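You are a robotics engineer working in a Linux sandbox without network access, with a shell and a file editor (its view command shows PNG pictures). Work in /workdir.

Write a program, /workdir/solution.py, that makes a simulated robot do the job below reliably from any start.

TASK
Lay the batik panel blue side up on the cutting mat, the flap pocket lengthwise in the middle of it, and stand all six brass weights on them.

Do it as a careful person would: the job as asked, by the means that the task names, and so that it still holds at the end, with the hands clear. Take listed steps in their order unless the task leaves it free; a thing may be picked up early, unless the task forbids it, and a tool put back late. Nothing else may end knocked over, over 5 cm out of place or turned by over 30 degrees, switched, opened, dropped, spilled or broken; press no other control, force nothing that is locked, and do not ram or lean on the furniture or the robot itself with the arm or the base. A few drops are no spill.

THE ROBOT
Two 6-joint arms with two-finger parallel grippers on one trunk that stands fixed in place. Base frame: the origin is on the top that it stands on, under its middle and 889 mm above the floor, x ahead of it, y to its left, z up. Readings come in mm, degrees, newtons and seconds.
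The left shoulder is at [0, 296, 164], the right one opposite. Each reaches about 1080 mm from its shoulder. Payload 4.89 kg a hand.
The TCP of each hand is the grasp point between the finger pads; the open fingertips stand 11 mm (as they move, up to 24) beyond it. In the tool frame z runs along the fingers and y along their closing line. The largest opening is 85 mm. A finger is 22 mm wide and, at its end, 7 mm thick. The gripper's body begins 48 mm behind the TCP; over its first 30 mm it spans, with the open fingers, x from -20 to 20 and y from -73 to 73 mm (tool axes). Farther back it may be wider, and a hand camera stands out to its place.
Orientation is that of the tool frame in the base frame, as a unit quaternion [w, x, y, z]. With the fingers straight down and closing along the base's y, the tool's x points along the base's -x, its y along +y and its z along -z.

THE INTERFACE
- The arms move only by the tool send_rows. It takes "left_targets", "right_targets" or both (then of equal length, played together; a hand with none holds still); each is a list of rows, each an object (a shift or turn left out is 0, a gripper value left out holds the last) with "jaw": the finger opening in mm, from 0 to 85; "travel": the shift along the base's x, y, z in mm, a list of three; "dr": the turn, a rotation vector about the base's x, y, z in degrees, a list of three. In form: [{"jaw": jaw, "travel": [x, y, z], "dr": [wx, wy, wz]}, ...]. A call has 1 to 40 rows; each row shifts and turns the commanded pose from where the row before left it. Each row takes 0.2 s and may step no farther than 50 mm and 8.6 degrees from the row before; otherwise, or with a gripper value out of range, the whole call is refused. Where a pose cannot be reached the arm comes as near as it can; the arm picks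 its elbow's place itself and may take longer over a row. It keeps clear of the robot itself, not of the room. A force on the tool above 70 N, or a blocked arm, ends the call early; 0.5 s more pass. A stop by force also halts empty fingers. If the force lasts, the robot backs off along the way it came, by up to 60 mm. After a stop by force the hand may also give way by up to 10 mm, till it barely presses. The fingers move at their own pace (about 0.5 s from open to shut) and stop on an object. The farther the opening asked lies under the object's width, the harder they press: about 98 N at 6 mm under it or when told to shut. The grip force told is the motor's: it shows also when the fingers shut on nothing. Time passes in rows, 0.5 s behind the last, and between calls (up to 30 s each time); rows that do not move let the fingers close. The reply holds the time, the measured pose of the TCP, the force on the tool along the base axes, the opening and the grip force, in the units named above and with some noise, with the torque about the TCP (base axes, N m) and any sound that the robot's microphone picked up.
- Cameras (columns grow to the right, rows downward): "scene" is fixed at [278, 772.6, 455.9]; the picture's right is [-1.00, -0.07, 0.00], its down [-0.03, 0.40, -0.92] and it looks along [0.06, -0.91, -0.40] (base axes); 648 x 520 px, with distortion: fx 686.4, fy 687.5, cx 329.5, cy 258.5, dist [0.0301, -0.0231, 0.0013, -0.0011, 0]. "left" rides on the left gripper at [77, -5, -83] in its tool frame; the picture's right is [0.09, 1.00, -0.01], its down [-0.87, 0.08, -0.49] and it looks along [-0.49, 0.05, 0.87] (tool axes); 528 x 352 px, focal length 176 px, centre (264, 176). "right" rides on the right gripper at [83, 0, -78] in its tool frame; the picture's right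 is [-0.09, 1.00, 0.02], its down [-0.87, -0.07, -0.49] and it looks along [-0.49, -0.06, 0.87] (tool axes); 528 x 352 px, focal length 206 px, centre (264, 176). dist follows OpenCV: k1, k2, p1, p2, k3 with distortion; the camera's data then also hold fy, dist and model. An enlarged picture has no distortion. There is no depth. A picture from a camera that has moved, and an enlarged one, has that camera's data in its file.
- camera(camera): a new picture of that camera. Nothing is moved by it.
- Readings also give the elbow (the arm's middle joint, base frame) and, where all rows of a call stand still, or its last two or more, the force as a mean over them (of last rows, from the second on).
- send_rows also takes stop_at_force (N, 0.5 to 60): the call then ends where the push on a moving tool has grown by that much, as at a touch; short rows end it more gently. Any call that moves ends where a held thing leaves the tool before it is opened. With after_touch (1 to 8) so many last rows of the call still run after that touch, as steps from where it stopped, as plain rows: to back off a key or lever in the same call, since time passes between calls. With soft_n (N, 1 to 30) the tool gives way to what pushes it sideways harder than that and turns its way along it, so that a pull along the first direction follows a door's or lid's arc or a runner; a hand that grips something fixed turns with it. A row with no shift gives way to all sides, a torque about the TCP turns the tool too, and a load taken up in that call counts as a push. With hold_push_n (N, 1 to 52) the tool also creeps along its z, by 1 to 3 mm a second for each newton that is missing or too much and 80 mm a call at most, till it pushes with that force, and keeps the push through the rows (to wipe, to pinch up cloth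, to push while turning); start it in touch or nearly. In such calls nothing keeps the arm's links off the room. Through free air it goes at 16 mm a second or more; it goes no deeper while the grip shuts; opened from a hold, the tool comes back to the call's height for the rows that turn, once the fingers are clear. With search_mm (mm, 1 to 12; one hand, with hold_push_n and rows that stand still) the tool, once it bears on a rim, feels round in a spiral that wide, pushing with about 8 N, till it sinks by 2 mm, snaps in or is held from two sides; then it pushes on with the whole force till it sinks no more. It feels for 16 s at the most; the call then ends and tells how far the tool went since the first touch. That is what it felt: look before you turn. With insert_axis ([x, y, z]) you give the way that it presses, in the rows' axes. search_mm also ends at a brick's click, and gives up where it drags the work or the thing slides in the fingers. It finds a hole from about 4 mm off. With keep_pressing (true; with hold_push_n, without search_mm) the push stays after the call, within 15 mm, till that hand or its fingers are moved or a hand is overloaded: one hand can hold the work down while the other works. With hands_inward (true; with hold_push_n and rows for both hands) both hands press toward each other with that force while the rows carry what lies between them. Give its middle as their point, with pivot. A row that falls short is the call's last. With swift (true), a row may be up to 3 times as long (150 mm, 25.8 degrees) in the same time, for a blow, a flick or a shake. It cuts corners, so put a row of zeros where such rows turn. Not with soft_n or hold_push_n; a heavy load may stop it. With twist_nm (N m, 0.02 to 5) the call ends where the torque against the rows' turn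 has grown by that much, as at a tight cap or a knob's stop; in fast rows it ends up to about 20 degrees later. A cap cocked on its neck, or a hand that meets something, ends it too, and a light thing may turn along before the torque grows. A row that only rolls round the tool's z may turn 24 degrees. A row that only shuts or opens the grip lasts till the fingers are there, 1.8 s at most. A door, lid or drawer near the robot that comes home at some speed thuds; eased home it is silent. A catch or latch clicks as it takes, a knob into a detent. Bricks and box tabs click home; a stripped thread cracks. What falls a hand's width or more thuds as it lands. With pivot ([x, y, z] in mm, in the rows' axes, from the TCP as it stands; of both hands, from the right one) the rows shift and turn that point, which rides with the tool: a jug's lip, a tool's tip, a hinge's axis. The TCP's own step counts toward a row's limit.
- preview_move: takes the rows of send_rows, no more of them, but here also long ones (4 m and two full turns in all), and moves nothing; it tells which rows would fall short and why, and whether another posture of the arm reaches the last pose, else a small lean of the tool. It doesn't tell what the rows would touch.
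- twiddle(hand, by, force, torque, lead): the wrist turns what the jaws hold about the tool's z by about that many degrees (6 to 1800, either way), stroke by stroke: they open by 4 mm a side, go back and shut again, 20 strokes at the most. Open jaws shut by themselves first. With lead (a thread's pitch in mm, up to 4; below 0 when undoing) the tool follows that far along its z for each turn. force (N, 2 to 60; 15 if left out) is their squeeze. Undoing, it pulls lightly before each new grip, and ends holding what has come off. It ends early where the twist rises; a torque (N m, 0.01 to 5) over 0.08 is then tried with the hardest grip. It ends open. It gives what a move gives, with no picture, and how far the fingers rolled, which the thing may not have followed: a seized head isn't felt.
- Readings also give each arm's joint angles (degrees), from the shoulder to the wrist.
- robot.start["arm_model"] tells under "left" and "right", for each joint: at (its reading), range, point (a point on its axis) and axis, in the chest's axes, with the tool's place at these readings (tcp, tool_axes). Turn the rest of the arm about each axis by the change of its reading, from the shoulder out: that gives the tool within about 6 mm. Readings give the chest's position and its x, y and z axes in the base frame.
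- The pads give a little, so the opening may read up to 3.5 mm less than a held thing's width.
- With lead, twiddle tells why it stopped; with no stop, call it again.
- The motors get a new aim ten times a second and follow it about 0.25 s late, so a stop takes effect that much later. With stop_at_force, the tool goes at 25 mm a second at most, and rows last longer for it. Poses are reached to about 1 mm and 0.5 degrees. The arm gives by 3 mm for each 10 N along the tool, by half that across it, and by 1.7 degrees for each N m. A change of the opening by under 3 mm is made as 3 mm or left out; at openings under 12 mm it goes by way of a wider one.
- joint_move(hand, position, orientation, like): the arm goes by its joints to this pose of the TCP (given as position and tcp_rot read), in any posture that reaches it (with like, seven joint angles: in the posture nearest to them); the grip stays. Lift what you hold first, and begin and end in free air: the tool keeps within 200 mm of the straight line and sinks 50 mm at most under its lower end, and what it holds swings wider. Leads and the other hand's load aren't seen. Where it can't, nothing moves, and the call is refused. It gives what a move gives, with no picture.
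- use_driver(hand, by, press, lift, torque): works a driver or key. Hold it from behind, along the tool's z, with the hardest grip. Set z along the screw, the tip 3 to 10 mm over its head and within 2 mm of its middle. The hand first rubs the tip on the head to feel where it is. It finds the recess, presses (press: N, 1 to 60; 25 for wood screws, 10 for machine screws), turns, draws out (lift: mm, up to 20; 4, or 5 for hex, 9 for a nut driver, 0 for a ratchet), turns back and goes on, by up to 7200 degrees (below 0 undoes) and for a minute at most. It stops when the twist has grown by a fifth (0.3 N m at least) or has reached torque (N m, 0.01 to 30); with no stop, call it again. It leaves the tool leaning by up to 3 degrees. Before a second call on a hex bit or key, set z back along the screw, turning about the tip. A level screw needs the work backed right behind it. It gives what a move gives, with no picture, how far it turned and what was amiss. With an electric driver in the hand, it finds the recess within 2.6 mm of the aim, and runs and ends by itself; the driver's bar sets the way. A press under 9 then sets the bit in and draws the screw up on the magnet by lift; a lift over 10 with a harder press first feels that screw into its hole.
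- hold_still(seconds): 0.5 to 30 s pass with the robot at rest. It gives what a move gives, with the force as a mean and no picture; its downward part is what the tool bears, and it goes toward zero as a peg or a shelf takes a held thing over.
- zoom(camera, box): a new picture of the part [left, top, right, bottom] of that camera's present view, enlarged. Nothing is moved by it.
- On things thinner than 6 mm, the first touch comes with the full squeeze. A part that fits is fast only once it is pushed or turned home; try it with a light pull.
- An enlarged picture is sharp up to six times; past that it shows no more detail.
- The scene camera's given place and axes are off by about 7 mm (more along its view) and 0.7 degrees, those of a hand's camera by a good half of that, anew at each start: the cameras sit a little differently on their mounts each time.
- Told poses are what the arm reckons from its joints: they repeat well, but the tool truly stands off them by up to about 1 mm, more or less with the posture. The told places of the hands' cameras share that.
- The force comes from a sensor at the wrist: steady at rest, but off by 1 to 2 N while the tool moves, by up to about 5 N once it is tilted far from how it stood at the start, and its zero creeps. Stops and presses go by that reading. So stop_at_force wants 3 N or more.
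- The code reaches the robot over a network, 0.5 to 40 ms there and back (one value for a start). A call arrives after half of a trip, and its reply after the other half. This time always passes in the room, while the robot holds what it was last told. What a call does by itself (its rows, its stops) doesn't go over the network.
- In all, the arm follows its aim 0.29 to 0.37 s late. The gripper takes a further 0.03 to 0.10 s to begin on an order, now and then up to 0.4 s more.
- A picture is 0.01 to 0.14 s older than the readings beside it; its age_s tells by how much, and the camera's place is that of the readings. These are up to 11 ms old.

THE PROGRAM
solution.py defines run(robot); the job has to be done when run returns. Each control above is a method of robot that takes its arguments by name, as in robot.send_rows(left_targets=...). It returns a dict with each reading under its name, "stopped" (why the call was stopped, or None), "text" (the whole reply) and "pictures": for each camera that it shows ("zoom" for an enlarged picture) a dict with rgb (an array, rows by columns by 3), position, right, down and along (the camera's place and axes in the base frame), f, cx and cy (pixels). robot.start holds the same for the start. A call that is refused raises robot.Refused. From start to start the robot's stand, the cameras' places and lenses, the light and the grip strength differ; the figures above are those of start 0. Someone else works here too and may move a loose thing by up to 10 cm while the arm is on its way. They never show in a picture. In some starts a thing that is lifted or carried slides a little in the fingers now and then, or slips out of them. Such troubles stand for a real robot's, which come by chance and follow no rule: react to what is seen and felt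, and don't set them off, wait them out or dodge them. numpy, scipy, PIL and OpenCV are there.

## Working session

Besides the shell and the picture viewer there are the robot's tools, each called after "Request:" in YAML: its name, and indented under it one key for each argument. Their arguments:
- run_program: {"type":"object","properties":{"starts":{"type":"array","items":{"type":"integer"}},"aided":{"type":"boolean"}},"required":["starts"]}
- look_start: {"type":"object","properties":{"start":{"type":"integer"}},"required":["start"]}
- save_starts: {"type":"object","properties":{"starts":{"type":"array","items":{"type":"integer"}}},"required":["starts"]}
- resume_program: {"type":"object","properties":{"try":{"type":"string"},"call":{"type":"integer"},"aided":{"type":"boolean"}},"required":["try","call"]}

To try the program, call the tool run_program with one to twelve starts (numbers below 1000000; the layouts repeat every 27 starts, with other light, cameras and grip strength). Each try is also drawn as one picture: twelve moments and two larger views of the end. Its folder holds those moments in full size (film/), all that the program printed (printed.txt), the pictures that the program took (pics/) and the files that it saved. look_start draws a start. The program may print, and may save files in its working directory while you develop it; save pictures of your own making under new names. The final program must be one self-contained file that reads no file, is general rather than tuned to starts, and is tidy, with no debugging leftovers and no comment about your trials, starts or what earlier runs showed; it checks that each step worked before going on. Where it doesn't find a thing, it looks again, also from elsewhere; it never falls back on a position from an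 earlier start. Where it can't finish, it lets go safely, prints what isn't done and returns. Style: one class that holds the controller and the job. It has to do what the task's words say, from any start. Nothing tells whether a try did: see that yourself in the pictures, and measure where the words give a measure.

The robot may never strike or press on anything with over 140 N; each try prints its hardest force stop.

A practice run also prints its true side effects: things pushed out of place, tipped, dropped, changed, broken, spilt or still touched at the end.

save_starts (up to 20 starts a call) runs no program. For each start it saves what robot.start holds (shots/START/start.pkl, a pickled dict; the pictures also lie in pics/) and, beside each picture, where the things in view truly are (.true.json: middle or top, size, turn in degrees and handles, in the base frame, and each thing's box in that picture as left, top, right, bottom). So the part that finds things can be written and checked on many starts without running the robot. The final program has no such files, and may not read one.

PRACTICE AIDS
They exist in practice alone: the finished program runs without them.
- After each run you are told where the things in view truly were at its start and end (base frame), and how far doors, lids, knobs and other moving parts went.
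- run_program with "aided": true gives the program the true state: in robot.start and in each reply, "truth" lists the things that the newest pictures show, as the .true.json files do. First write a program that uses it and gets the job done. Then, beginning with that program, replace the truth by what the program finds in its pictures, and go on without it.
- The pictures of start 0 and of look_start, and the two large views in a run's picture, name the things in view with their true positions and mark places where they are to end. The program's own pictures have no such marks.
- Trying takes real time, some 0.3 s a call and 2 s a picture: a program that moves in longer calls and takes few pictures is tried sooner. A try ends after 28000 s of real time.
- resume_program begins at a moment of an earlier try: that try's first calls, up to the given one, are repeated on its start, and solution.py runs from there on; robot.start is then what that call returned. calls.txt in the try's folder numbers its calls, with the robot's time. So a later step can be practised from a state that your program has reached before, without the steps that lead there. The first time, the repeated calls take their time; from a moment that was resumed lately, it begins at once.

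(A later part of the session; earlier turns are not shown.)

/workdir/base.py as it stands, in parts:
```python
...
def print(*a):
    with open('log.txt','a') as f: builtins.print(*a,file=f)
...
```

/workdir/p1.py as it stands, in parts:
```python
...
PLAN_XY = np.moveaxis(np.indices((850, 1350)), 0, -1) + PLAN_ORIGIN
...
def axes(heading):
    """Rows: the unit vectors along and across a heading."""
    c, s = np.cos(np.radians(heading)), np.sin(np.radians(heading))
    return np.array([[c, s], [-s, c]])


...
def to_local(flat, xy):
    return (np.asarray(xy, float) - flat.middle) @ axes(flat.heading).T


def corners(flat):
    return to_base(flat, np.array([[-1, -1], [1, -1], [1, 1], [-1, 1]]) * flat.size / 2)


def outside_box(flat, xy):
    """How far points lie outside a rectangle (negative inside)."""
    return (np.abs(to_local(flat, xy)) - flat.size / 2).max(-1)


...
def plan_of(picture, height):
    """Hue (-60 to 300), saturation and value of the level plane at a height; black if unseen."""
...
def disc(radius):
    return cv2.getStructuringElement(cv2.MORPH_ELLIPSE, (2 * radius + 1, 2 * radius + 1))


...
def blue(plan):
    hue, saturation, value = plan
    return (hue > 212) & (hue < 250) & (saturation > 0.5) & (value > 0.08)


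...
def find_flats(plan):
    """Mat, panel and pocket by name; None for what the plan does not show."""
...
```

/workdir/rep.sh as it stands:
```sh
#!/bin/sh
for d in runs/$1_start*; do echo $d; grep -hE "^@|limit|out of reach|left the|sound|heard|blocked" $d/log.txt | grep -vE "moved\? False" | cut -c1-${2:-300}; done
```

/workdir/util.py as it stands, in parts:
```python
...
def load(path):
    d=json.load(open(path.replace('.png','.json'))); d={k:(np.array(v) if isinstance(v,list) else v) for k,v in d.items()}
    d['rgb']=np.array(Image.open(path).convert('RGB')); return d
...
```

Request:
run_program:
  starts: [5,2,8,13,31,32,34,36,38,30]
  aided: true

```text
start 5: the program ran to its end; ended at 269 s after 181 calls; force stops 0; side effects: none; picture: runs/027_start5/film.png
truly, at the start (base frame, mm): batik panel middle [490.0, 238.0, -3.0], its own corners [[339.0, 388.0, -3.0], [306.0, 118.0, -3.0], [649.0, 92.0, -3.0], [677.0, 354.0, -3.0]], 100% lying open; flap pocket middle [442.0, 248.0, 1.0], its own corners [[349.0, 423.0, -3.0], [247.0, 285.0, -3.0], [495.0, 86.0, -1.0], [613.0, 246.0, 1.0]], 100% lying open; brass pattern weight middle [241.0, -311.0, 14.0], turned -31.0 degrees; brass pattern weight middle [294.0, -313.0, 14.0], turned -93.0 degrees; brass pattern weight middle [347.0, -316.0, 14.0], turned -93.0 degrees; brass pattern weight middle [400.0, -319.0, 14.0], turned -93.0 degrees; brass pattern weight middle [453.0, -322.0, 14.0], turned -93.0 degrees; brass pattern weight middle [506.0, -324.0, 14.0], turned -93.0 degrees; green cutting mat middle [425.0, -100.0, -2.0], turned -93.0 degrees; wooden weight tray middle [373.0, -318.0, 1.0], turned -93.0 degrees
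truly, at the end (base frame, mm): batik panel middle [428.0, -104.0, 1.0], its own corners [[269.0, 37.0, 1.0], [255.0, -229.0, 4.0], [595.0, -240.0, 4.0], [607.0, 22.0, 1.0]], 100% lying open; flap pocket middle [431.0, -105.0, 5.0], its own corners [[257.0, -11.0, 3.0], [249.0, -182.0, 10.0], [564.0, -211.0, 6.0], [574.0, -13.0, 4.0]], 100% lying open; brass pattern weight middle [286.0, -211.0, 18.0], turned -32.0 degrees; brass pattern weight middle [292.0, 8.0, 18.0], turned -94.0 degrees; brass pattern weight middle [397.0, -157.0, 20.0], turned -94.0 degrees; brass pattern weight middle [403.0, -53.0, 19.0], turned -94.0 degrees; brass pattern weight middle [525.0, -163.0, 20.0], turned -94.0 degrees; brass pattern weight middle [529.0, -59.0, 20.0], turned -94.0 degrees; green cutting mat middle [425.0, -100.0, -2.0], turned -93.0 degrees; wooden weight tray middle [373.0, -318.0, 1.0], turned -93.0 degrees
truly, parts that move: iron heat dial turns from 0 (shut) to 270 (open) degrees: 270 at the start, 270 to 270 on the way, 270 at the end
Done: the panel lies on the mat, the pocket on it, and six weights on them.

start 2: the program ran to its end; ended at 258 s after 181 calls; force stops 0; side effects: none; picture: runs/027_start2/film.png
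truly, at the start (base frame, mm): batik panel middle [474.0, 293.0, -2.0], its own corners [[316.0, 435.0, -2.0], [295.0, 165.0, -2.0], [638.0, 154.0, -2.0], [655.0, 417.0, -2.0]], 100% lying open; flap pocket middle [425.0, 301.0, 2.0], its own corners [[324.0, 471.0, -2.0], [229.0, 329.0, -2.0], [485.0, 141.0, 0.0], [596.0, 306.0, 2.0]], 100% lying open; brass pattern weight middle [249.0, -267.0, 15.0], turned 86.0 degrees; brass pattern weight middle [302.0, -267.0, 15.0], turned -90.0 degrees; brass pattern weight middle [355.0, -268.0, 15.0], turned -90.0 degrees; brass pattern weight middle [408.0, -268.0, 15.0], turned -90.0 degrees; brass pattern weight middle [461.0, -268.0, 15.0], turned -90.0 degrees; brass pattern weight middle [514.0, -269.0, 15.0], turned -90.0 degrees; green cutting mat middle [430.0, -41.0, -1.0], turned -93.0 degrees; small spray bottle middle [308.0, -451.0, 109.0], turned -74.0 degrees; wooden weight tray middle [381.0, -268.0, 2.0], turned -90.0 degrees
truly, at the end (base frame, mm): batik panel middle [432.0, -42.0, 2.0], its own corners [[270.0, 97.0, 2.0], [261.0, -173.0, 3.0], [600.0, -175.0, 4.0], [609.0, 87.0, 2.0]], 100% lying open; flap pocket middle [433.0, -42.0, 6.0], its own corners [[258.0, 49.0, 4.0], [253.0, -122.0, 7.0], [568.0, -146.0, 7.0], [576.0, 52.0, 5.0]], 100% lying open; brass pattern weight middle [291.0, -148.0, 19.0], turned 85.0 degrees; brass pattern weight middle [296.0, 68.0, 19.0], turned -90.0 degrees; brass pattern weight middle [403.0, -95.0, 21.0], turned -89.0 degrees; brass pattern weight middle [407.0, 10.0, 21.0], turned -91.0 degrees; brass pattern weight middle [529.0, -97.0, 21.0], turned -89.0 degrees; brass pattern weight middle [533.0, 5.0, 21.0], turned -91.0 degrees; green cutting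 mat middle [430.0, -41.0, -1.0], turned -93.0 degrees; wooden weight tray middle [382.0, -268.0, 2.0], turned -90.0 degrees; small spray bottle middle [308.0, -451.0, 109.0], turned -74.0 degrees
Done: the panel lies on the mat, the pocket on it, and six weights on them.

start 8: the program ran to its end; ended at 257 s after 181 calls; force stops 0; side effects: none; picture: runs/027_start8/film.png
truly, at the start (base frame, mm): batik panel middle [448.0, 243.0, 0.0], its own corners [[297.0, 392.0, 0.0], [264.0, 123.0, 0.0], [607.0, 97.0, 0.0], [635.0, 359.0, 0.0]], 100% lying open; flap pocket middle [399.0, 253.0, 4.0], its own corners [[306.0, 428.0, 0.0], [205.0, 289.0, 0.0], [453.0, 91.0, 2.0], [570.0, 251.0, 3.0]], 100% lying open; brass pattern weight middle [199.0, -306.0, 17.0], turned -109.0 degrees; brass pattern weight middle [252.0, -309.0, 17.0], turned -93.0 degrees; brass pattern weight middle [305.0, -312.0, 17.0], turned -93.0 degrees; brass pattern weight middle [358.0, -314.0, 17.0], turned -93.0 degrees; brass pattern weight middle [411.0, -317.0, 17.0], turned -93.0 degrees; brass pattern weight middle [464.0, -320.0, 17.0], turned -93.0 degrees; green cutting mat middle [383.0, -84.0, 1.0], turned -93.0 degrees; small spray bottle middle [323.0, -522.0, 111.0], turned 40.0 degrees; wooden weight tray middle [331.0, -313.0, 4.0], turned -93.0 degrees
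truly, at the end (base frame, mm): batik panel middle [388.0, -88.0, 4.0], its own corners [[228.0, 52.0, 4.0], [214.0, -217.0, 5.0], [555.0, -222.0, 7.0], [566.0, 39.0, 4.0]], 100% lying open; flap pocket middle [388.0, -90.0, 8.0], its own corners [[213.0, 0.0, 6.0], [208.0, -171.0, 9.0], [524.0, -192.0, 9.0], [530.0, 6.0, 7.0]], 100% lying open; brass pattern weight middle [244.0, -194.0, 21.0], turned -109.0 degrees; brass pattern weight middle [251.0, 25.0, 20.0], turned -94.0 degrees; brass pattern weight middle [358.0, -140.0, 22.0], turned -94.0 degrees; brass pattern weight middle [362.0, -35.0, 23.0], turned -95.0 degrees; brass pattern weight middle [486.0, -144.0, 22.0], turned -94.0 degrees; brass pattern weight middle [488.0, -40.0, 23.0], turned -94.0 degrees; green cutting mat middle [383.0, -84.0, 1.0], turned -93.0 degrees; wooden weight tray middle [331.0, -313.0, 4.0], turned -93.0 degrees; small spray bottle middle [323.0, -522.0, 111.0], turned 40.0 degrees
Done: the panel lies on the mat, the pocket on it, and six weights on them.

start 13: the program ran to its end; ended at 263 s after 181 calls; force stops 0; side effects: none; picture: runs/027_start13/film.png
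truly, at the start (base frame, mm): batik panel middle [487.0, 216.0, -2.0], its own corners [[345.0, 375.0, -2.0], [296.0, 108.0, -2.0], [636.0, 61.0, -2.0], [680.0, 320.0, -2.0]], 100% lying open; flap pocket middle [439.0, 229.0, 1.0], its own corners [[357.0, 409.0, -2.0], [247.0, 278.0, -2.0], [482.0, 64.0, 0.0], [610.0, 217.0, 1.0]], 100% lying open; brass pattern weight middle [205.0, -316.0, 15.0], turned 92.0 degrees; brass pattern weight middle [257.0, -322.0, 15.0], turned -96.0 degrees; brass pattern weight middle [310.0, -328.0, 15.0], turned -96.0 degrees; brass pattern weight middle [363.0, -334.0, 15.0], turned -96.0 degrees; brass pattern weight middle [415.0, -340.0, 15.0], turned -96.0 degrees; brass pattern weight middle [468.0, -346.0, 15.0], turned -96.0 degrees; green cutting mat middle [401.0, -117.0, -2.0], turned -96.0 degrees; small spray bottle middle [272.0, -546.0, 109.0], turned 52.0 degrees; wooden weight tray middle [336.0, -331.0, 1.0], turned -96.0 degrees
truly, at the end (base frame, mm): batik panel middle [406.0, -123.0, 2.0], its own corners [[256.0, 27.0, 2.0], [223.0, -237.0, 4.0], [562.0, -268.0, 3.0], [593.0, -8.0, 2.0]], 100% lying open; flap pocket middle [404.0, -127.0, 5.0], its own corners [[235.0, -25.0, 3.0], [219.0, -195.0, 9.0], [533.0, -239.0, 7.0], [552.0, -42.0, 4.0]], 100% lying open; brass pattern weight middle [258.0, -220.0, 18.0], turned 92.0 degrees; brass pattern weight middle [277.0, -4.0, 18.0], turned -96.0 degrees; brass pattern weight middle [370.0, -175.0, 20.0], turned -96.0 degrees; brass pattern weight middle [380.0, -74.0, 20.0], turned -96.0 degrees; brass pattern weight middle [497.0, -188.0, 20.0], turned -96.0 degrees; brass pattern weight middle [506.0, -85.0, 20.0], turned -96.0 degrees; green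 cutting mat middle [401.0, -117.0, -2.0], turned -96.0 degrees; wooden weight tray middle [336.0, -331.0, 1.0], turned -96.0 degrees; small spray bottle middle [272.0, -546.0, 109.0], turned 52.0 degrees
Done: the panel lies on the mat, the pocket on it, and six weights on them.

start 31: the program ran to its end; ended at 292 s after 206 calls; force stops 0; side effects: none; picture: runs/027_start31/film.png
truly, at the start (base frame, mm): batik panel middle [412.0, 235.0, -8.0], its own corners [[256.0, 380.0, -9.0], [232.0, 109.0, -8.0], [575.0, 95.0, -8.0], [595.0, 357.0, -8.0]], 100% lying open; flap pocket middle [363.0, 244.0, -5.0], its own corners [[265.0, 416.0, -8.0], [168.0, 274.0, -8.0], [422.0, 83.0, -6.0], [534.0, 247.0, -5.0]], 100% lying open; brass pattern weight middle [180.0, -321.0, 9.0], turned 163.0 degrees; brass pattern weight middle [233.0, -322.0, 9.0], turned -91.0 degrees; brass pattern weight middle [286.0, -323.0, 9.0], turned -91.0 degrees; brass pattern weight middle [339.0, -325.0, 9.0], turned -91.0 degrees; brass pattern weight middle [392.0, -326.0, 9.0], turned -91.0 degrees; brass pattern weight middle [445.0, -327.0, 9.0], turned -91.0 degrees; green cutting mat middle [362.0, -98.0, -8.0], turned -93.0 degrees; small spray bottle middle [314.0, -520.0, 103.0], turned -71.0 degrees; wooden weight tray middle [313.0, -324.0, -5.0], turned -91.0 degrees
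truly, at the end (base frame, mm): batik panel middle [361.0, -100.0, -4.0], its own corners [[202.0, 42.0, -4.0], [184.0, -227.0, -3.0], [526.0, -236.0, -3.0], [540.0, 26.0, -4.0]], 100% lying open; flap pocket middle [361.0, -102.0, -1.0], its own corners [[185.0, -12.0, -3.0], [181.0, -183.0, 1.0], [497.0, -205.0, 2.0], [503.0, -7.0, -2.0]], 100% lying open; brass pattern weight middle [215.0, -206.0, 12.0], turned 163.0 degrees; brass pattern weight middle [222.0, 13.0, 12.0], turned -92.0 degrees; brass pattern weight middle [458.0, -154.0, 14.0], turned -94.0 degrees; brass pattern weight middle [333.0, -51.0, 14.0], turned -93.0 degrees; brass pattern weight middle [331.0, -155.0, 14.0], turned -91.0 degrees; brass pattern weight middle [460.0, -53.0, 14.0], turned -92.0 degrees; green cutting mat middle [362.0, -98.0, -8.0], turned -93.0 degrees; wooden weight tray middle [313.0, -324.0, -5.0], turned -91.0 degrees; small spray bottle middle [314.0, -520.0, 103.0], turned -71.0 degrees
truly, parts that move: iron heat dial turns from 0 (shut) to 270 (open) degrees: 270 at the start, 270 to 270 on the way, 270 at the end
Done: the panel lies on the mat, the pocket on it, and six weights on them.

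start 32: the program ran to its end; ended at 273 s after 187 calls; force stops 0; side effects: none; picture: runs/027_start32/film.png
truly, at the start (base frame, mm): batik panel middle [490.0, 238.0, -3.0], its own corners [[339.0, 388.0, -3.0], [306.0, 118.0, -3.0], [649.0, 92.0, -3.0], [677.0, 354.0, -3.0]], 100% lying open; flap pocket middle [442.0, 248.0, 1.0], its own corners [[349.0, 423.0, -3.0], [247.0, 285.0, -3.0], [495.0, 86.0, -1.0], [613.0, 246.0, 1.0]], 100% lying open; brass pattern weight middle [241.0, -311.0, 14.0], turned -31.0 degrees; brass pattern weight middle [294.0, -313.0, 14.0], turned -93.0 degrees; brass pattern weight middle [347.0, -316.0, 14.0], turned -93.0 degrees; brass pattern weight middle [400.0, -319.0, 14.0], turned -93.0 degrees; brass pattern weight middle [453.0, -322.0, 14.0], turned -93.0 degrees; brass pattern weight middle [506.0, -324.0, 14.0], turned -93.0 degrees; green cutting mat middle [425.0, -100.0, -2.0], turned -93.0 degrees; wooden weight tray middle [373.0, -318.0, 1.0], turned -93.0 degrees
truly, at the end (base frame, mm): batik panel middle [428.0, -104.0, 1.0], its own corners [[268.0, 36.0, 1.0], [254.0, -232.0, 2.0], [595.0, -239.0, 3.0], [606.0, 23.0, 1.0]], 100% lying open; flap pocket middle [429.0, -106.0, 5.0], its own corners [[254.0, -15.0, 3.0], [249.0, -186.0, 7.0], [565.0, -209.0, 6.0], [571.0, -11.0, 4.0]], 100% lying open; brass pattern weight middle [284.0, -211.0, 18.0], turned -32.0 degrees; brass pattern weight middle [290.0, 7.0, 18.0], turned -93.0 degrees; brass pattern weight middle [398.0, -158.0, 20.0], turned -94.0 degrees; brass pattern weight middle [401.0, -54.0, 19.0], turned -94.0 degrees; brass pattern weight middle [526.0, -162.0, 20.0], turned -94.0 degrees; brass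 pattern weight middle [529.0, -58.0, 20.0], turned -94.0 degrees; green cutting mat middle [425.0, -100.0, -2.0], turned -93.0 degrees; wooden weight tray middle [374.0, -318.0, 1.0], turned -93.0 degrees
Done: the panel lies on the mat, the pocket on it, and six weights on them.

start 34: the program ran to its end; ended at 279 s after 201 calls; force stops 0; side effects: none; picture: runs/027_start34/film.png
truly, at the start (base frame, mm): batik panel middle [439.0, 176.0, -3.0], its own corners [[293.0, 331.0, -3.0], [251.0, 62.0, -3.0], [592.0, 24.0, -3.0], [630.0, 285.0, -3.0]], 100% lying open; flap pocket middle [391.0, 188.0, 0.0], its own corners [[304.0, 366.0, -3.0], [198.0, 231.0, -3.0], [438.0, 24.0, -1.0], [562.0, 179.0, 0.0]], 100% lying open; brass pattern weight middle [170.0, -364.0, 14.0], turned -178.0 degrees; brass pattern weight middle [223.0, -368.0, 14.0], turned -95.0 degrees; brass pattern weight middle [276.0, -373.0, 14.0], turned -95.0 degrees; brass pattern weight middle [328.0, -378.0, 14.0], turned -95.0 degrees; brass pattern weight middle [381.0, -382.0, 14.0], turned -95.0 degrees; brass pattern weight middle [434.0, -387.0, 14.0], turned -95.0 degrees; green cutting mat middle [370.0, -158.0, -2.0], turned -94.0 degrees; small spray bottle middle [333.0, -596.0, 108.0], turned 112.0 degrees; wooden weight tray middle [302.0, -375.0, 0.0], turned -95.0 degrees
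truly, at the end (base frame, mm): batik panel middle [365.0, -155.0, 1.0], its own corners [[203.0, -17.0, 1.0], [192.0, -286.0, 3.0], [534.0, -289.0, 2.0], [542.0, -26.0, 1.0]], 100% lying open; flap pocket middle [367.0, -155.0, 4.0], its own corners [[192.0, -64.0, 3.0], [186.0, -235.0, 6.0], [502.0, -259.0, 4.0], [509.0, -61.0, 4.0]], 100% lying open; brass pattern weight middle [228.0, -44.0, 17.0], turned -178.0 degrees; brass pattern weight middle [222.0, -262.0, 17.0], turned -104.0 degrees; brass pattern weight middle [336.0, -207.0, 19.0], turned -94.0 degrees; brass pattern weight middle [341.0, -103.0, 19.0], turned -93.0 degrees; brass pattern weight middle [463.0, -211.0, 19.0], turned -94.0 degrees; brass pattern weight middle [467.0, -108.0, 19.0], turned -93.0 degrees; green cutting mat middle [370.0, -158.0, -2.0], turned -94.0 degrees; wooden weight tray middle [302.0, -375.0, 1.0], turned -95.0 degrees; small spray bottle middle [333.0, -596.0, 108.0], turned 112.0 degrees
Done: the panel lies on the mat, the pocket on it, and six weights on them.

start 36: the program ran to its end; ended at 278 s after 181 calls; force stops 0; side effects: none; picture: runs/027_start36/film.png
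truly, at the start (base frame, mm): batik panel middle [486.0, 229.0, -6.0], its own corners [[353.0, 395.0, -6.0], [290.0, 131.0, -6.0], [627.0, 65.0, -6.0], [685.0, 322.0, -6.0]], 100% lying open; flap pocket middle [439.0, 245.0, -2.0], its own corners [[367.0, 429.0, -6.0], [251.0, 303.0, -6.0], [473.0, 77.0, -4.0], [609.0, 222.0, -2.0]], 100% lying open; brass pattern weight middle [175.0, -287.0, 11.0], turned -104.0 degrees; brass pattern weight middle [227.0, -296.0, 11.0], turned -100.0 degrees; brass pattern weight middle [279.0, -305.0, 11.0], turned -100.0 degrees; brass pattern weight middle [332.0, -314.0, 11.0], turned -100.0 degrees; brass pattern weight middle [384.0, -323.0, 11.0], turned -100.0 degrees; brass pattern weight middle [436.0, -332.0, 11.0], turned -100.0 degrees; green cutting mat middle [388.0, -84.0, -5.0], turned -100.0 degrees; small spray bottle middle [307.0, -522.0, 105.0], turned -26.0 degrees
truly, at the end (base frame, mm): batik panel middle [391.0, -89.0, -2.0], its own corners [[251.0, 71.0, -2.0], [202.0, -189.0, 0.0], [539.0, -245.0, 1.0], [586.0, 13.0, -2.0]], 100% lying open; flap pocket middle [390.0, -90.0, 2.0], its own corners [[228.0, 22.0, 0.0], [201.0, -146.0, 5.0], [511.0, -210.0, 3.0], [543.0, -14.0, 1.0]], 100% lying open; brass pattern weight middle [235.0, -177.0, 15.0], turned -105.0 degrees; brass pattern weight middle [271.0, 37.0, 15.0], turned -99.0 degrees; brass pattern weight middle [353.0, -141.0, 17.0], turned -100.0 degrees; brass pattern weight middle [369.0, -38.0, 16.0], turned -100.0 degrees; brass pattern weight middle [478.0, -160.0, 17.0], turned -100.0 degrees; brass pattern weight middle [495.0, -56.0, 17.0], turned -100.0 degrees; green cutting mat middle [388.0, -84.0, -5.0], turned -100.0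 degrees; wooden weight tray middle [305.0, -310.0, -2.0], turned -100.0 degrees; small spray bottle middle [307.0, -522.0, 105.0], turned -26.0 degrees
truly, parts that move: iron heat dial turns from 0 (shut) to 270 (open) degrees: 270 at the start, 270 to 270 on the way, 270 at the end
Done: the panel lies on the mat, the pocket on it, and six weights on them.

start 38: the program ran to its end; ended at 273 s after 187 calls; force stops 0; side effects: none; picture: runs/027_start38/film.png
truly, at the start (base frame, mm): batik panel middle [451.0, 240.0, -5.0], its own corners [[273.0, 357.0, -5.0], [294.0, 86.0, -5.0], [635.0, 128.0, -5.0], [611.0, 390.0, -5.0]], 100% lying open; flap pocket middle [401.0, 240.0, -1.0], its own corners [[276.0, 394.0, -5.0], [204.0, 238.0, -5.0], [486.0, 92.0, -3.0], [570.0, 272.0, -1.0]], 100% lying open; brass pattern weight middle [314.0, -347.0, 12.0], turned 91.0 degrees; brass pattern weight middle [367.0, -340.0, 12.0], turned -82.0 degrees; brass pattern weight middle [419.0, -332.0, 12.0], turned -82.0 degrees; brass pattern weight middle [471.0, -324.0, 12.0], turned -82.0 degrees; brass pattern weight middle [524.0, -317.0, 12.0], turned -82.0 degrees; brass pattern weight middle [576.0, -309.0, 12.0], turned -82.0 degrees; green cutting mat middle [453.0, -105.0, -4.0], turned -82.0 degrees; wooden weight tray middle [445.0, -328.0, -1.0], turned -82.0 degrees; small spray bottle middle [212.0, -531.0, 106.0], turned -34.0 degrees
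truly, at the end (base frame, mm): batik panel middle [455.0, -107.0, -1.0], its own corners [[272.0, 2.0, -1.0], [311.0, -265.0, 4.0], [644.0, -210.0, 1.0], [608.0, 50.0, -1.0]], 100% lying open; flap pocket middle [453.0, -107.0, 3.0], its own corners [[265.0, -47.0, 2.0], [289.0, -217.0, 4.0], [604.0, -186.0, 5.0], [577.0, 10.0, 2.0]], 100% lying open; brass pattern weight middle [335.0, -237.0, 16.0], turned 91.0 degrees; brass pattern weight middle [301.0, -22.0, 16.0], turned -81.0 degrees; brass pattern weight middle [431.0, -163.0, 18.0], turned -82.0 degrees; brass pattern weight middle [415.0, -60.0, 18.0], turned -82.0 degrees; brass pattern weight middle [556.0, -144.0, 18.0], turned -81.0 degrees; brass pattern weight middle [541.0, -42.0, 18.0], turned -82.0 degrees; green cutting mat middle [453.0, -105.0, -4.0], turned -82.0 degrees; wooden weight tray middle [445.0, -328.0, -1.0], turned -82.0 degrees
truly, parts that move: iron heat dial turns from 0 (shut) to 270 (open) degrees: 270 at the start, 270 to 270 on the way, 270 at the end
Done: the panel lies on the mat, the pocket on it, and six weights on them.

start 30: the program ran to its end; ended at 267 s after 181 calls; force stops 0; side effects: none; picture: runs/027_start30/film.png
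truly, at the start (base frame, mm): batik panel middle [430.0, 236.0, -1.0], its own corners [[274.0, 380.0, -1.0], [251.0, 109.0, -1.0], [594.0, 96.0, -1.0], [613.0, 358.0, -1.0]], 100% lying open; flap pocket middle [381.0, 244.0, 2.0], its own corners [[282.0, 416.0, -1.0], [186.0, 274.0, -1.0], [440.0, 84.0, 1.0], [552.0, 248.0, 2.0]], 100% lying open; brass pattern weight middle [200.0, -322.0, 16.0], turned 119.0 degrees; brass pattern weight middle [253.0, -322.0, 16.0], turned -91.0 degrees; brass pattern weight middle [306.0, -323.0, 16.0], turned -91.0 degrees; brass pattern weight middle [359.0, -324.0, 16.0], turned -91.0 degrees; brass pattern weight middle [412.0, -325.0, 16.0], turned -91.0 degrees; brass pattern weight middle [465.0, -326.0, 16.0], turned -91.0 degrees; green cutting mat middle [377.0, -105.0, -1.0], turned -91.0 degrees; small spray bottle middle [248.0, -496.0, 110.0], turned -117.0 degrees; wooden weight tray middle [333.0, -324.0, 2.0], turned -91.0 degrees
truly, at the end (base frame, mm): batik panel middle [379.0, -109.0, 3.0], its own corners [[213.0, 23.0, 3.0], [215.0, -245.0, 4.0], [553.0, -236.0, 5.0], [552.0, 26.0, 3.0]], 100% lying open; flap pocket middle [384.0, -107.0, 6.0], its own corners [[206.0, -22.0, 4.0], [207.0, -194.0, 8.0], [523.0, -206.0, 8.0], [523.0, -8.0, 5.0]], 100% lying open; brass pattern weight middle [244.0, -221.0, 19.0], turned 119.0 degrees; brass pattern weight middle [239.0, -2.0, 19.0], turned -90.0 degrees; brass pattern weight middle [357.0, -156.0, 21.0], turned -90.0 degrees; brass pattern weight middle [356.0, -53.0, 21.0], turned -92.0 degrees; brass pattern weight middle [485.0, -158.0, 21.0], turned -92.0 degrees; brass pattern weight middle [483.0, -51.0, 21.0], turned -92.0 degrees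; green cutting mat middle [377.0, -105.0, -1.0], turned -91.0 degrees; wooden weight tray middle [333.0, -324.0, 2.0], turned -91.0 degrees; small spray bottle middle [248.0, -496.0, 110.0], turned -117.0 degrees
Done: the panel lies on the mat, the pocket on it, and six weights on them.
```

```bash
cd /workdir && ./rep.sh 027 260 | grep -vE "pull_panel 0|shift_pocket 0|@ see 2[0-9] |@ pinch 3[0-9] "
```

```text
runs/027_start13
@ see 56 panel [ 5.3 -7. ] 0.7 [335.5 265.2] pocket [-78.3  28.6] -32.6 [393.4 218.7]
@ pinch 67 right True 3.6 83.7 (17.0, 1.0) (46.0, 1.0)
@ pinch 69 left True 4.0 83.4 (23.0, 0.99) (46.0, 0.87)
@ see 85 panel [ 7.6 -5.9] 1.1 [333.3 265.5] pocket [-41.2  -3.7] 0.1 [397.  218.2]
#92 t157.7 (1) l [380.9, -295.2, 287.8] F[0.1, 0.4, -0.3] g85.2/0  left hand out of reach, approached as far as the arm can: row 2 (row 2: joint 3 at its end (1 is at the shoulder); short by 6.0 mm and 0.0 degrees)
@ weights 94 6 [2, 2, 2, 1, 1, 1]
@ weights 176 6 [2, 4, 2, 1, 2, 3]
@ VERDICT overhang -17.0 pocket [-1.6 -4.2] 0.1 open 1.0 1.0 tops 7.0 16.0 W [(-137, -110, 4, 5), (-139, 105, 4, 4), (-30, -55, 6, 1), (-30, 46, 6, 1), (96, -55, 6, 1), (95, 47, 6, 2)]
runs/027_start2
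@ see 56 panel [ 4.2 -2. ] 0.8 [333.1 264.3] pocket [-79.1  28.1] -32.3 [391.7 218.5]
@ pinch 67 right True 4.3 11.8 (16.0, 1.0) (47.0, 1.0)
@ pinch 69 left True 4.3 19.7 (17.0, 0.99) (47.0, 0.89)
@ see 85 panel [ 4.9 -1.4] 1.7 [334.9 265.5] pocket [-38.2   0.9] -0.8 [394.2 217.8]
#92 t152.6 (1) l [402.9, -292.2, 279.2] F[0.2, 0.0, 0.3] g85.3/0  left hand out of reach, approached as far as the arm can: row 5 (row 5: joint 3 at its end (1 is at the shoulder); short by 14.0 mm and 0.0 degrees)
@ weights 94 6 [2, 1, 1, 1, 1, 1]
@ weights 176 6 [3, 4, 1, 3, 3, 3]
@ VERDICT overhang -14.0 pocket [1. 0.] -0.9 open 1.0 1.0 tops 5.0 15.0 W [(-139, -108, 4, 5), (-137, 107, 4, 4), (-28, -53, 6, 1), (-25, 51, 6, 2), (97, -53, 6, 1), (100, 48, 6, 1)]
runs/027_start30
@ see 56 panel [ 3.6 -3.2] 1.1 [334.  266.1] pocket [-80.3  28.4] -32.2 [394.3 219.5]
@ pinch 67 right True 4.0 57.0 (16.0, 1.0) (48.0, 1.0)
@ pinch 69 left True 4.0 56.6 (18.0, 1.0) (48.0, 0.88)
@ see 85 panel [ 7.6 -4.4] 2.2 [337.5 267.1] pocket [-36.4   3.7] -1.0 [398.8 218.9]
#92 t160.8 (1) l [368.6, -302.9, 285.3] F[1.0, -0.1, 0.3] g85.2/0  left hand out of reach, approached as far as the arm can: row 4 (row 4: joint 3 at its end (1 is at the shoulder); short by 10.0 mm and 0.0 degrees)
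@ weights 94 6 [2, 2, 2, 2, 1, 2]
@ weights 176 6 [4, 5, 1, 2, 4, 3]
@ VERDICT overhang -12.0 pocket [5.  1.9] -0.8 open 1.0 1.0 tops 6.0 14.0 W [(-136, -109, 4, 4), (-138, 109, 4, 4), (-22, -46, 6, 1), (-22, 56, 6, 2), (105, -50, 6, 1), (105, 56, 6, 2)]
runs/027_start31
@ see 56 panel [-2.1 -1.5] 0.0 [340.8 266.1] pocket [-77.2  28.1] -32.3 [394.2 220.1]
@ pinch 67 right True 4.4 17.9 (14.0, 1.0) (46.0, 1.0)
@ pinch 69 left True 4.4 23.5 (15.0, 1.0) (46.0, 0.9)
@ see 85 panel [ 0.2 -2.9] 0.5 [338.2 267.1] pocket [-38.7  -2. ] 1.0 [396.7 219.4]
#92 t158.3 (1) l [323.0, -323.9, 271.2] F[0.0, 1.0, -0.4] g85.3/0  left hand out of reach, approached as far as the arm can: row 4 (row 4: joint 3 at its end (1 is at the shoulder); short by 37.0 mm and 0.0 degrees)
@ weights 94 6 [2, 2, 1, 1, 1, 2]
#141 t220.4 (7) l [330.5, -155.3, 77.7] F[-0.1, -0.5, -0.2] g0.0/19 row 6 (left hand): the held thing left the tool
@ move_weight 142 [ 286. -324.] [ 331.3 -155.3] False [-90.  -0.]
#147 t226.7 (2) l [322.4, -323.4, 273.2] F[-0.3, 0.2, 0.5] g85.3/0  left hand out of reach, approached as far as the arm can: row 4 (row 4: joint 3 at its end (1 is at the shoulder); short by 36.0 mm and 0.0 degrees)
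@ weights 152 6 [1, 3, 4, 1, 1, 2]
#196 t284.1 (1) l [321.9, -324.5, 273.3] F[0.8, 0.6, 0.3] g84.8/0  left hand out of reach, approached as far as the arm can: row 4 (row 4: joint 3 at its end (1 is at the shoulder); short by 35.0 mm and 0.0 degrees)
@ weights 201 6 [2, 1, 3, 4, 4, 2]
@ VERDICT overhang -17.0 pocket [ 0.1 -2. ] 0.6 open 1.0 1.0 tops 6.0 15.0 W [(-142, -111, 4, 4), (-143, 107, 4, 4), (98, -50, 6, 1), (-29, 47, 6, 1), (-27, -56, 6, 2), (97, 50, 6, 2)]
runs/027_start32
@ see 56 panel [ 3.  -4.2] 0.5 [337.6 265.7] pocket [-78.3  27.8] -32.3 [394.1 219.7]
@ pinch 67 right True 4.1 44.9 (15.0, 1.0) (45.0, 1.0)
@ pinch 69 left True 4.3 44.6 (17.0, 1.0) (46.0, 0.89)
@ see 85 panel [ 5.9 -5. ] 1.5 [336.8 266.6] pocket [-39.  -1.] 0.1 [397.4 219.1]
#92 t162.6 (1) l [396.5, -291.9, 281.2] F[0.6, 0.0, -1.7] g85.3/0  left hand out of reach, approached as far as the arm can: row 3 (row 3: joint 3 at its end (1 is at the shoulder); short by 24.0 mm and 0.0 degrees)
@ weights 94 6 [2, 2, 2, 1, 2, 3]
#177 t264.7 (1) l [395.8, -291.5, 280.9] F[1.1, 0.2, -1.4] g85.3/0  left hand out of reach, approached as far as the arm can: row 3 (row 3: joint 3 at its end (1 is at the shoulder); short by 23.0 mm and 0.0 degrees)
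@ weights 182 6 [4, 2, 1, 4, 3, 3]
@ VERDICT overhang -14.0 pocket [ 1.1 -2. ] -0.0 open 1.0 1.0 tops 6.0 15.0 W [(-140, -111, 4, 4), (-141, 106, 4, 4), (-28, -54, 6, 2), (-28, 49, 5, 1), (99, -55, 6, 2), (99, 48, 6, 1)]
runs/027_start34
@ see 56 panel [-5.   1.1] 2.1 [338.4 266.4] pocket [-77.8  27.8] -32.0 [393.1 218.4]
@ pinch 67 right True 4.0 46.3 (16.0, 1.0) (47.0, 1.0)
@ pinch 69 left True 4.0 64.1 (16.0, 1.0) (48.0, 0.89)
@ see 85 panel [-3.8  1.4] 2.9 [337.6 267. ] pocket [-37.5   1.3] -0.9 [396.1 218. ]
#92 t152.4 (1) l [359.4, -308.6, 280.7] F[-0.4, -0.2, 0.0] g85.1/0  left hand out of reach, approached as far as the arm can: row 3 (row 3: joint 3 at its end (1 is at the shoulder); short by 32.0 mm and 0.0 degrees)
@ weights 94 6 [10, 2, 2, 3, 2, 1]
#171 t248.1 (1) l [224.5, -367.9, 83.4] F[-0.2, -0.8, 0.1] g0.0/49 row 3 (left hand): the held thing left the tool
@ move_weight 172 [ 223. -369.] [ 221.3 -261.1] False [-90.   0.]
#177 t255.7 (2) l [359.5, -307.3, 280.4] F[0.1, 0.1, 0.0] g85.1/0  left hand out of reach, approached as far as the arm can: row 3 (row 3: joint 3 at its end (1 is at the shoulder); short by 34.0 mm and 0.0 degrees)
@ weights 179 6 [4, 1, 3, 3, 3, 1]
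@ weights 196 6 [4, 5, 1, 2, 3, 3]
@ VERDICT overhang -11.0 pocket [2. 0.] -0.9 open 1.0 1.0 tops 4.0 14.0 W [(-138, 108, 3, 4), (-141, -109, 3, 4), (-28, -52, 5, 2), (-24, 51, 5, 2), (98, -54, 5, 2), (101, 48, 5, 1)]
runs/027_start36
@ see 56 panel [ 4.4 -3.3] 0.7 [334.3 264.2] pocket [-79.1  28.4] -32.4 [393.9 219.9]
@ pinch 67 right True 3.7 85.6 (17.0, 1.0) (48.0, 1.0)
@ pinch 69 left True 4.0 91.6 (22.0, 1.0) (48.0, 0.87)
@ see 85 panel [ 6.7 -4.6] 1.1 [334.5 265.2] pocket [-40.1  -0.6] 0.4 [395.7 219. ]
#92 t165.2 (1) l [359.7, -305.5, 283.9] F[-0.1, 0.7, -1.3] g84.9/0  left hand out of reach, approached as far as the arm can: row 4 (row 4: joint 3 at its end (1 is at the shoulder); short by 26.0 mm and 0.0 degrees)
@ weights 94 6 [2, 1, 0, 1, 1, 1]
@ weights 176 6 [2, 5, 2, 2, 1, 1]
@ VERDICT overhang -19.0 pocket [-0.8 -1.2] 0.5 open 1.0 1.0 tops 6.0 15.0 W [(-139, -112, 4, 5), (-139, 104, 4, 4), (-28, -57, 6, 2), (-30, 46, 5, 1), (97, -55, 6, 2), (97, 49, 6, 1)]
runs/027_start38
@ see 56 panel [ 0.1 -2.6] -0.4 [338.1 265.5] pocket [-77.6  27.5] -32.3 [390.9 216.5]
@ pinch 67 right True 3.6 79.8 (17.0, 1.0) (47.0, 1.0)
@ pinch 69 left True 4.0 79.3 (19.0, 1.0) (47.0, 0.88)
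@ see 85 panel [ 3. -4.] 0.7 [331.  266.8] pocket [-41.5   1.8] -0.9 [394.5 216.5]
#92 t160.7 (1) l [431.5, -277.3, 279.6] F[-0.9, -0.2, 0.2] g85.2/0  left hand out of reach, approached as far as the arm can: row 3 (row 3: joint 3 at its end (1 is at the shoulder); short by 17.0 mm and 0.0 degrees)
@ weights 94 6 [1, 1, 1, 1, 0, 1]
#177 t264.9 (1) l [432.3, -276.0, 281.3] F[-0.5, 0.2, 0.2] g85.2/0  left hand out of reach, approached as far as the arm can: row 3 (row 3: joint 3 at its end (1 is at the shoulder); short by 18.0 mm and 0.0 degrees)
@ weights 182 6 [2, 0, 3, 2, 3, 3]
@ VERDICT overhang -16.0 pocket [-2.   0.3] -0.8 open 1.0 1.0 tops 6.0 15.0 W [(-138, -110, 4, 4), (-139, 107, 4, 4), (-32, -51, 6, 1), (-32, 52, 6, 2), (94, -51, 6, 1), (94, 51, 6, 2)]
runs/027_start5
@ see 56 panel [ 7.  -4.1] 0.4 [333. 265.] pocket [-79.8  28.7] -32.5 [392.7 217.6]
@ pinch 67 right True 3.7 87.5 (17.0, 1.0) (45.0, 1.0)
@ pinch 69 left True 4.1 87.7 (20.0, 0.99) (46.0, 0.89)
@ see 85 panel [ 7.3 -4.9] 1.2 [335.2 266.4] pocket [-39.6   0.8] -0.8 [397.2 216.7]
#92 t162.6 (1) l [403.4, -287.2, 282.8] F[-0.5, 0.3, 1.2] g85.3/0  left hand out of reach, approached as far as the arm can: row 3 (row 3: joint 3 at its end (1 is at the shoulder); short by 13.0 mm and 0.0 degrees)
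@ weights 94 6 [0, 1, 1, 1, 1, 1]
@ weights 176 6 [4, 4, 1, 3, 1, 2]
@ VERDICT overhang -17.0 pocket [ 3.  -0.9] -0.6 open 1.0 1.0 tops 8.0 15.0 W [(-137, -112, 4, 4), (-140, 106, 4, 4), (-28, -54, 6, 2), (-26, 50, 5, 1), (99, -55, 6, 2), (99, 48, 6, 1)]
runs/027_start8
@ see 56 panel [ 4.9 -1.6] 0.6 [336.3 265.1] pocket [-78.9  28.3] -32.0 [395.1 219.2]
@ pinch 67 right True 4.3 30.3 (15.0, 1.0) (47.0, 1.0)
@ pinch 69 left True 4.3 49.8 (16.0, 1.0) (47.0, 0.87)
@ see 85 panel [ 8.7 -2.8] 1.0 [337.  266.2] pocket [-39.1  -0.7] 0.3 [397.8 218.5]
#92 t153.9 (1) l [372.8, -299.0, 285.5] F[0.9, 0.7, 0.2] g85.3/0  left hand out of reach, approached as far as the arm can: row 4 (row 4: joint 3 at its end (1 is at the shoulder); short by 4.0 mm and 0.0 degrees)
@ weights 94 6 [1, 1, 1, 1, 1, 1]
@ weights 176 6 [3, 4, 2, 2, 1, 2]
@ VERDICT overhang -13.0 pocket [ 0.1 -2. ] 0.2 open 1.0 1.0 tops 6.0 14.0 W [(-141, -109, 4, 4), (-139, 109, 3, 4), (-28, -52, 5, 1), (-27, 52, 6, 2), (99, -53, 5, 1), (98, 50, 6, 2)]
```

```bash
cd /workdir && cat util.py; ls runs/027_start5/pics/*.png | xargs -n1 basename | tr '\n' ' '; cat > t2.py <<'EOF'
import glob,re,sys,ast
exec(open('p1.py').read())
from util import load
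np.set_printoptions(precision=1,suppress=True)
for d in sorted(glob.glob('runs/027_start*')):
    S=ast.literal_eval(re.search(r'STATE \d+ (.*)',open(d+'/log.txt').read()).group(1)); top=S['mat_top']
    fs=sorted(glob.glob(d+'/pics/*.png'))
    zs=[f for f in fs if 'zoom' in f]
    out=[]
    for f in zs[-5:-1]:
        p=load(f)
        if p['position'][2]<300: continue
        F=find_flats(plan_of(p,top))
        if all(F.values()): out.append(f"{f[-12:-9]} over {outside_box(F['mat'],corners(F['panel'])).max():.0f} pk {to_local(F['panel'],F['pocket'].middle)} {F['pocket'].heading-F['panel'].heading:.1f} {F['panel'].size}")
        else: out.append(f"{f[-12:-9]} {[k for k in F if not F[k]]}")
    print(d[5:],*out,sep=' | ')
EOF
python t2.py
```

```text
import numpy as np, cv2, json, pickle
from PIL import Image
def load(path):
    d=json.load(open(path.replace('.png','.json'))); d={k:(np.array(v) if isinstance(v,list) else v) for k,v in d.items()}
    d['rgb']=np.array(Image.open(path).convert('RGB')); return d
def project(p,X):
    d=np.asarray(X,float)-p['position']; z=d@p['along']; x=d@p['right']/z; y=d@p['down']/z
    if 'dist' in p:
        k1,k2,p1,p2,k3=p['dist']; r=x*x+y*y; g=1+k1*r+k2*r*r+k3*r**3
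        x,y=x*g+2*p1*x*y+p2*(r+2*x*x), y*g+p1*(r+2*y*y)+2*p2*x*y
    return np.stack([p['cx']+p['f']*x,p['cy']+p.get('fy',p['f'])*y],-1)
def ortho(p,x0,x1,y0,y1,z,res=1.0):
    xs,ys=np.meshgrid(np.arange(x0,x1,res),np.arange(y0,y1,res),indexing='ij')
    uv=project(p,np.stack([xs,ys,np.full_like(xs,z,dtype=float)],-1)).astype(np.float32)-0.5
    return cv2.remap(p['rgb'],uv[...,0],uv[...,1],cv2.INTER_CUBIC)
000_left.png 000_right.png 000_scene.png 007_left.png 015_zoom.png 019_zoom.png 023_zoom.png 026_zoom.png 030_zoom.png 036_left.png 037_right.png 068_zoom.png 071_zoom.png 077_left.png 078_right.png 103_zoom.png 106_zoom.png 113_zoom.png 117_zoom.png 120_zoom.png 135_zoom.png 149_zoom.png 164_zoom.png 178_zoom.png 192_zoom.png 207_zoom.png 211_zoom.png 212_scene.png 213_zoom.png 027_start13 | 208 over -13 pk [-59.8  -2.5] -0.5 [287.  261.4] | 211 over -13 pk [-37.7  -2.6] -0.4 [331.6 261.1]
027_start2 | 207 over -16 pk [-58.3   1.2] -1.1 [292.2 264.1] | 210 over -16 pk [-58.2   1.2] -1.1 [291.8 263.9]
027_start30 | 208 over -10 pk [-56.8   3.5] -1.2 [289.5 262.7] | 212 over -10 pk [-56.5   3.4] -1.1 [289.9 262.9]
027_start31 | 228 over -16 pk [-59.7  -1.4] 0.7 [297.4 268. ] | 231 ['mat', 'panel', 'pocket'] | 235 ['mat', 'panel', 'pocket'] | 238 over -16 pk [-59.3  -1.2] 0.6 [296.9 267.5]
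027_start32 | 207 over -13 pk [-59.6  -0. ] -0.4 [297.6 267.9] | 211 ['mat', 'panel', 'pocket'] | 214 ['mat', 'panel', 'pocket'] | 217 over -13 pk [-59.4   0.1] -0.4 [296.1 267.3]
027_start34 | 210 ['mat', 'panel', 'pocket'] | 229 over -10 pk [-57.8   1.9] -1.3 [299.5 270.1] | 232 over -10 pk [-58.    1.8] -1.3 [298.1 269.5]
027_start36 | 208 over -13 pk [-59.5   0.3] -0.1 [292.2 264. ] | 211 over -14 pk [-59.2   0.2] -0.0 [292.4 263.7]
027_start38 | 208 over -15 pk [-38.4   2. ] -1.0 [324.6 258.7] | 212 ['mat', 'panel', 'pocket'] | 215 ['mat', 'panel', 'pocket'] | 218 over -16 pk [-38.5   2. ] -1.1 [325.3 259.3]
027_start5 | 207 over -14 pk [-58.4   1.7] -1.2 [296.8 268. ] | 211 over -14 pk [-58.5   1.7] -1.2 [295.8 267.2]
027_start8 | 207 over -12 pk [-58.6  -0. ] -0.2 [291.8 263.1] | 210 over -12 pk [-58.2   0.1] -0.2 [291.1 262.9]
```

```bash
cd /workdir && cat > t3.py <<'EOF'
import glob,re,sys,ast
exec(open('p1.py').read())
from util import load
for d in sorted(glob.glob('runs/027_start*'))+['runs/022_start5']:
    log=open(d+'/log.txt').read()
    S=ast.literal_eval(re.search(r'STATE \d+ (.*)',log).group(1)); top=S['mat_top']
    hov=[[ast.literal_eval(x) for x in re.findall(r'[lr] (\[[^\]]*\])',l)] for l in re.findall(r'\n(#[^\n]*)\n@ moved',log)]
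    fs=sorted(glob.glob(d+'/pics/*.png')); out=[]
    ks=[k for k,f in enumerate(fs) if f.endswith('left.png') and int(f[-12:-9])>30][:2]
    for k,H in zip(ks,hov):
        ref=plan_of(load(fs[k-1]),top); plans=[]
        for f in fs[k:k+2]:
            if 'zoom' in f: continue
            p=load(f); plans.append(plan_of(dict(p,rgb=p['rgb'][:int(p['cy'])]),top))
        def score(sh,r):
            R=[np.roll(c,sh,(0,1)) for c in ref]; s=0
            for plan,h in zip(plans,H):
                near=np.linalg.norm(PLAN_XY-h[:2],axis=-1)<150
                ch=near&(np.minimum(plan[2],R[2])>0.08)&(blue(plan)!=blue(R))
                s=max(s,int(cv2.erode(np.uint8(ch),disc(r)).sum()))
            return s
        det=[sum(score(tuple(np.int32(D*axes(a)[0])),7)>60 for a in range(0,360,45)) for D in (20,35,60,100)]
        out.append(f"still {[score((0,0),r) for r in (4,5,6,7)]} detected/8 {det}")
    print(d[5:],*out,sep=' | ')
EOF
python t3.py
```

```text
027_start13 | still [11, 2, 0, 0] detected/8 [6, 8, 8, 8] | still [0, 0, 0, 0] detected/8 [6, 8, 8, 8]
027_start2 | still [0, 0, 0, 0] detected/8 [6, 8, 8, 8] | still [0, 0, 0, 0] detected/8 [5, 8, 8, 8]
027_start30 | still [99, 13, 0, 0] detected/8 [5, 8, 8, 8] | still [2, 0, 0, 0] detected/8 [5, 8, 8, 8]
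027_start31 | still [0, 0, 0, 0] detected/8 [4, 8, 8, 8] | still [0, 0, 0, 0] detected/8 [6, 8, 8, 8]
027_start32 | still [69, 2, 0, 0] detected/8 [5, 8, 8, 8] | still [104, 53, 9, 0] detected/8 [6, 8, 8, 7]
027_start34 | still [11, 0, 0, 0] detected/8 [6, 8, 8, 8] | still [248, 98, 19, 0] detected/8 [5, 8, 8, 8]
027_start36 | still [0, 0, 0, 0] detected/8 [7, 8, 8, 8] | still [22, 0, 0, 0] detected/8 [7, 8, 8, 8]
027_start38 | still [103, 27, 0, 0] detected/8 [5, 8, 8, 8] | still [115, 18, 0, 0] detected/8 [5, 8, 8, 8]
027_start5 | still [213, 80, 0, 0] detected/8 [5, 8, 8, 8] | still [0, 0, 0, 0] detected/8 [5, 8, 8, 8]
027_start8 | still [33, 0, 0, 0] detected/8 [5, 8, 8, 8] | still [0, 0, 0, 0] detected/8 [5, 8, 8, 8]
022_start5 | still [151, 20, 0, 0] detected/8 [5, 8, 8, 8] | still [781, 550, 380, 162] detected/8 [7, 7, 8, 8]
```

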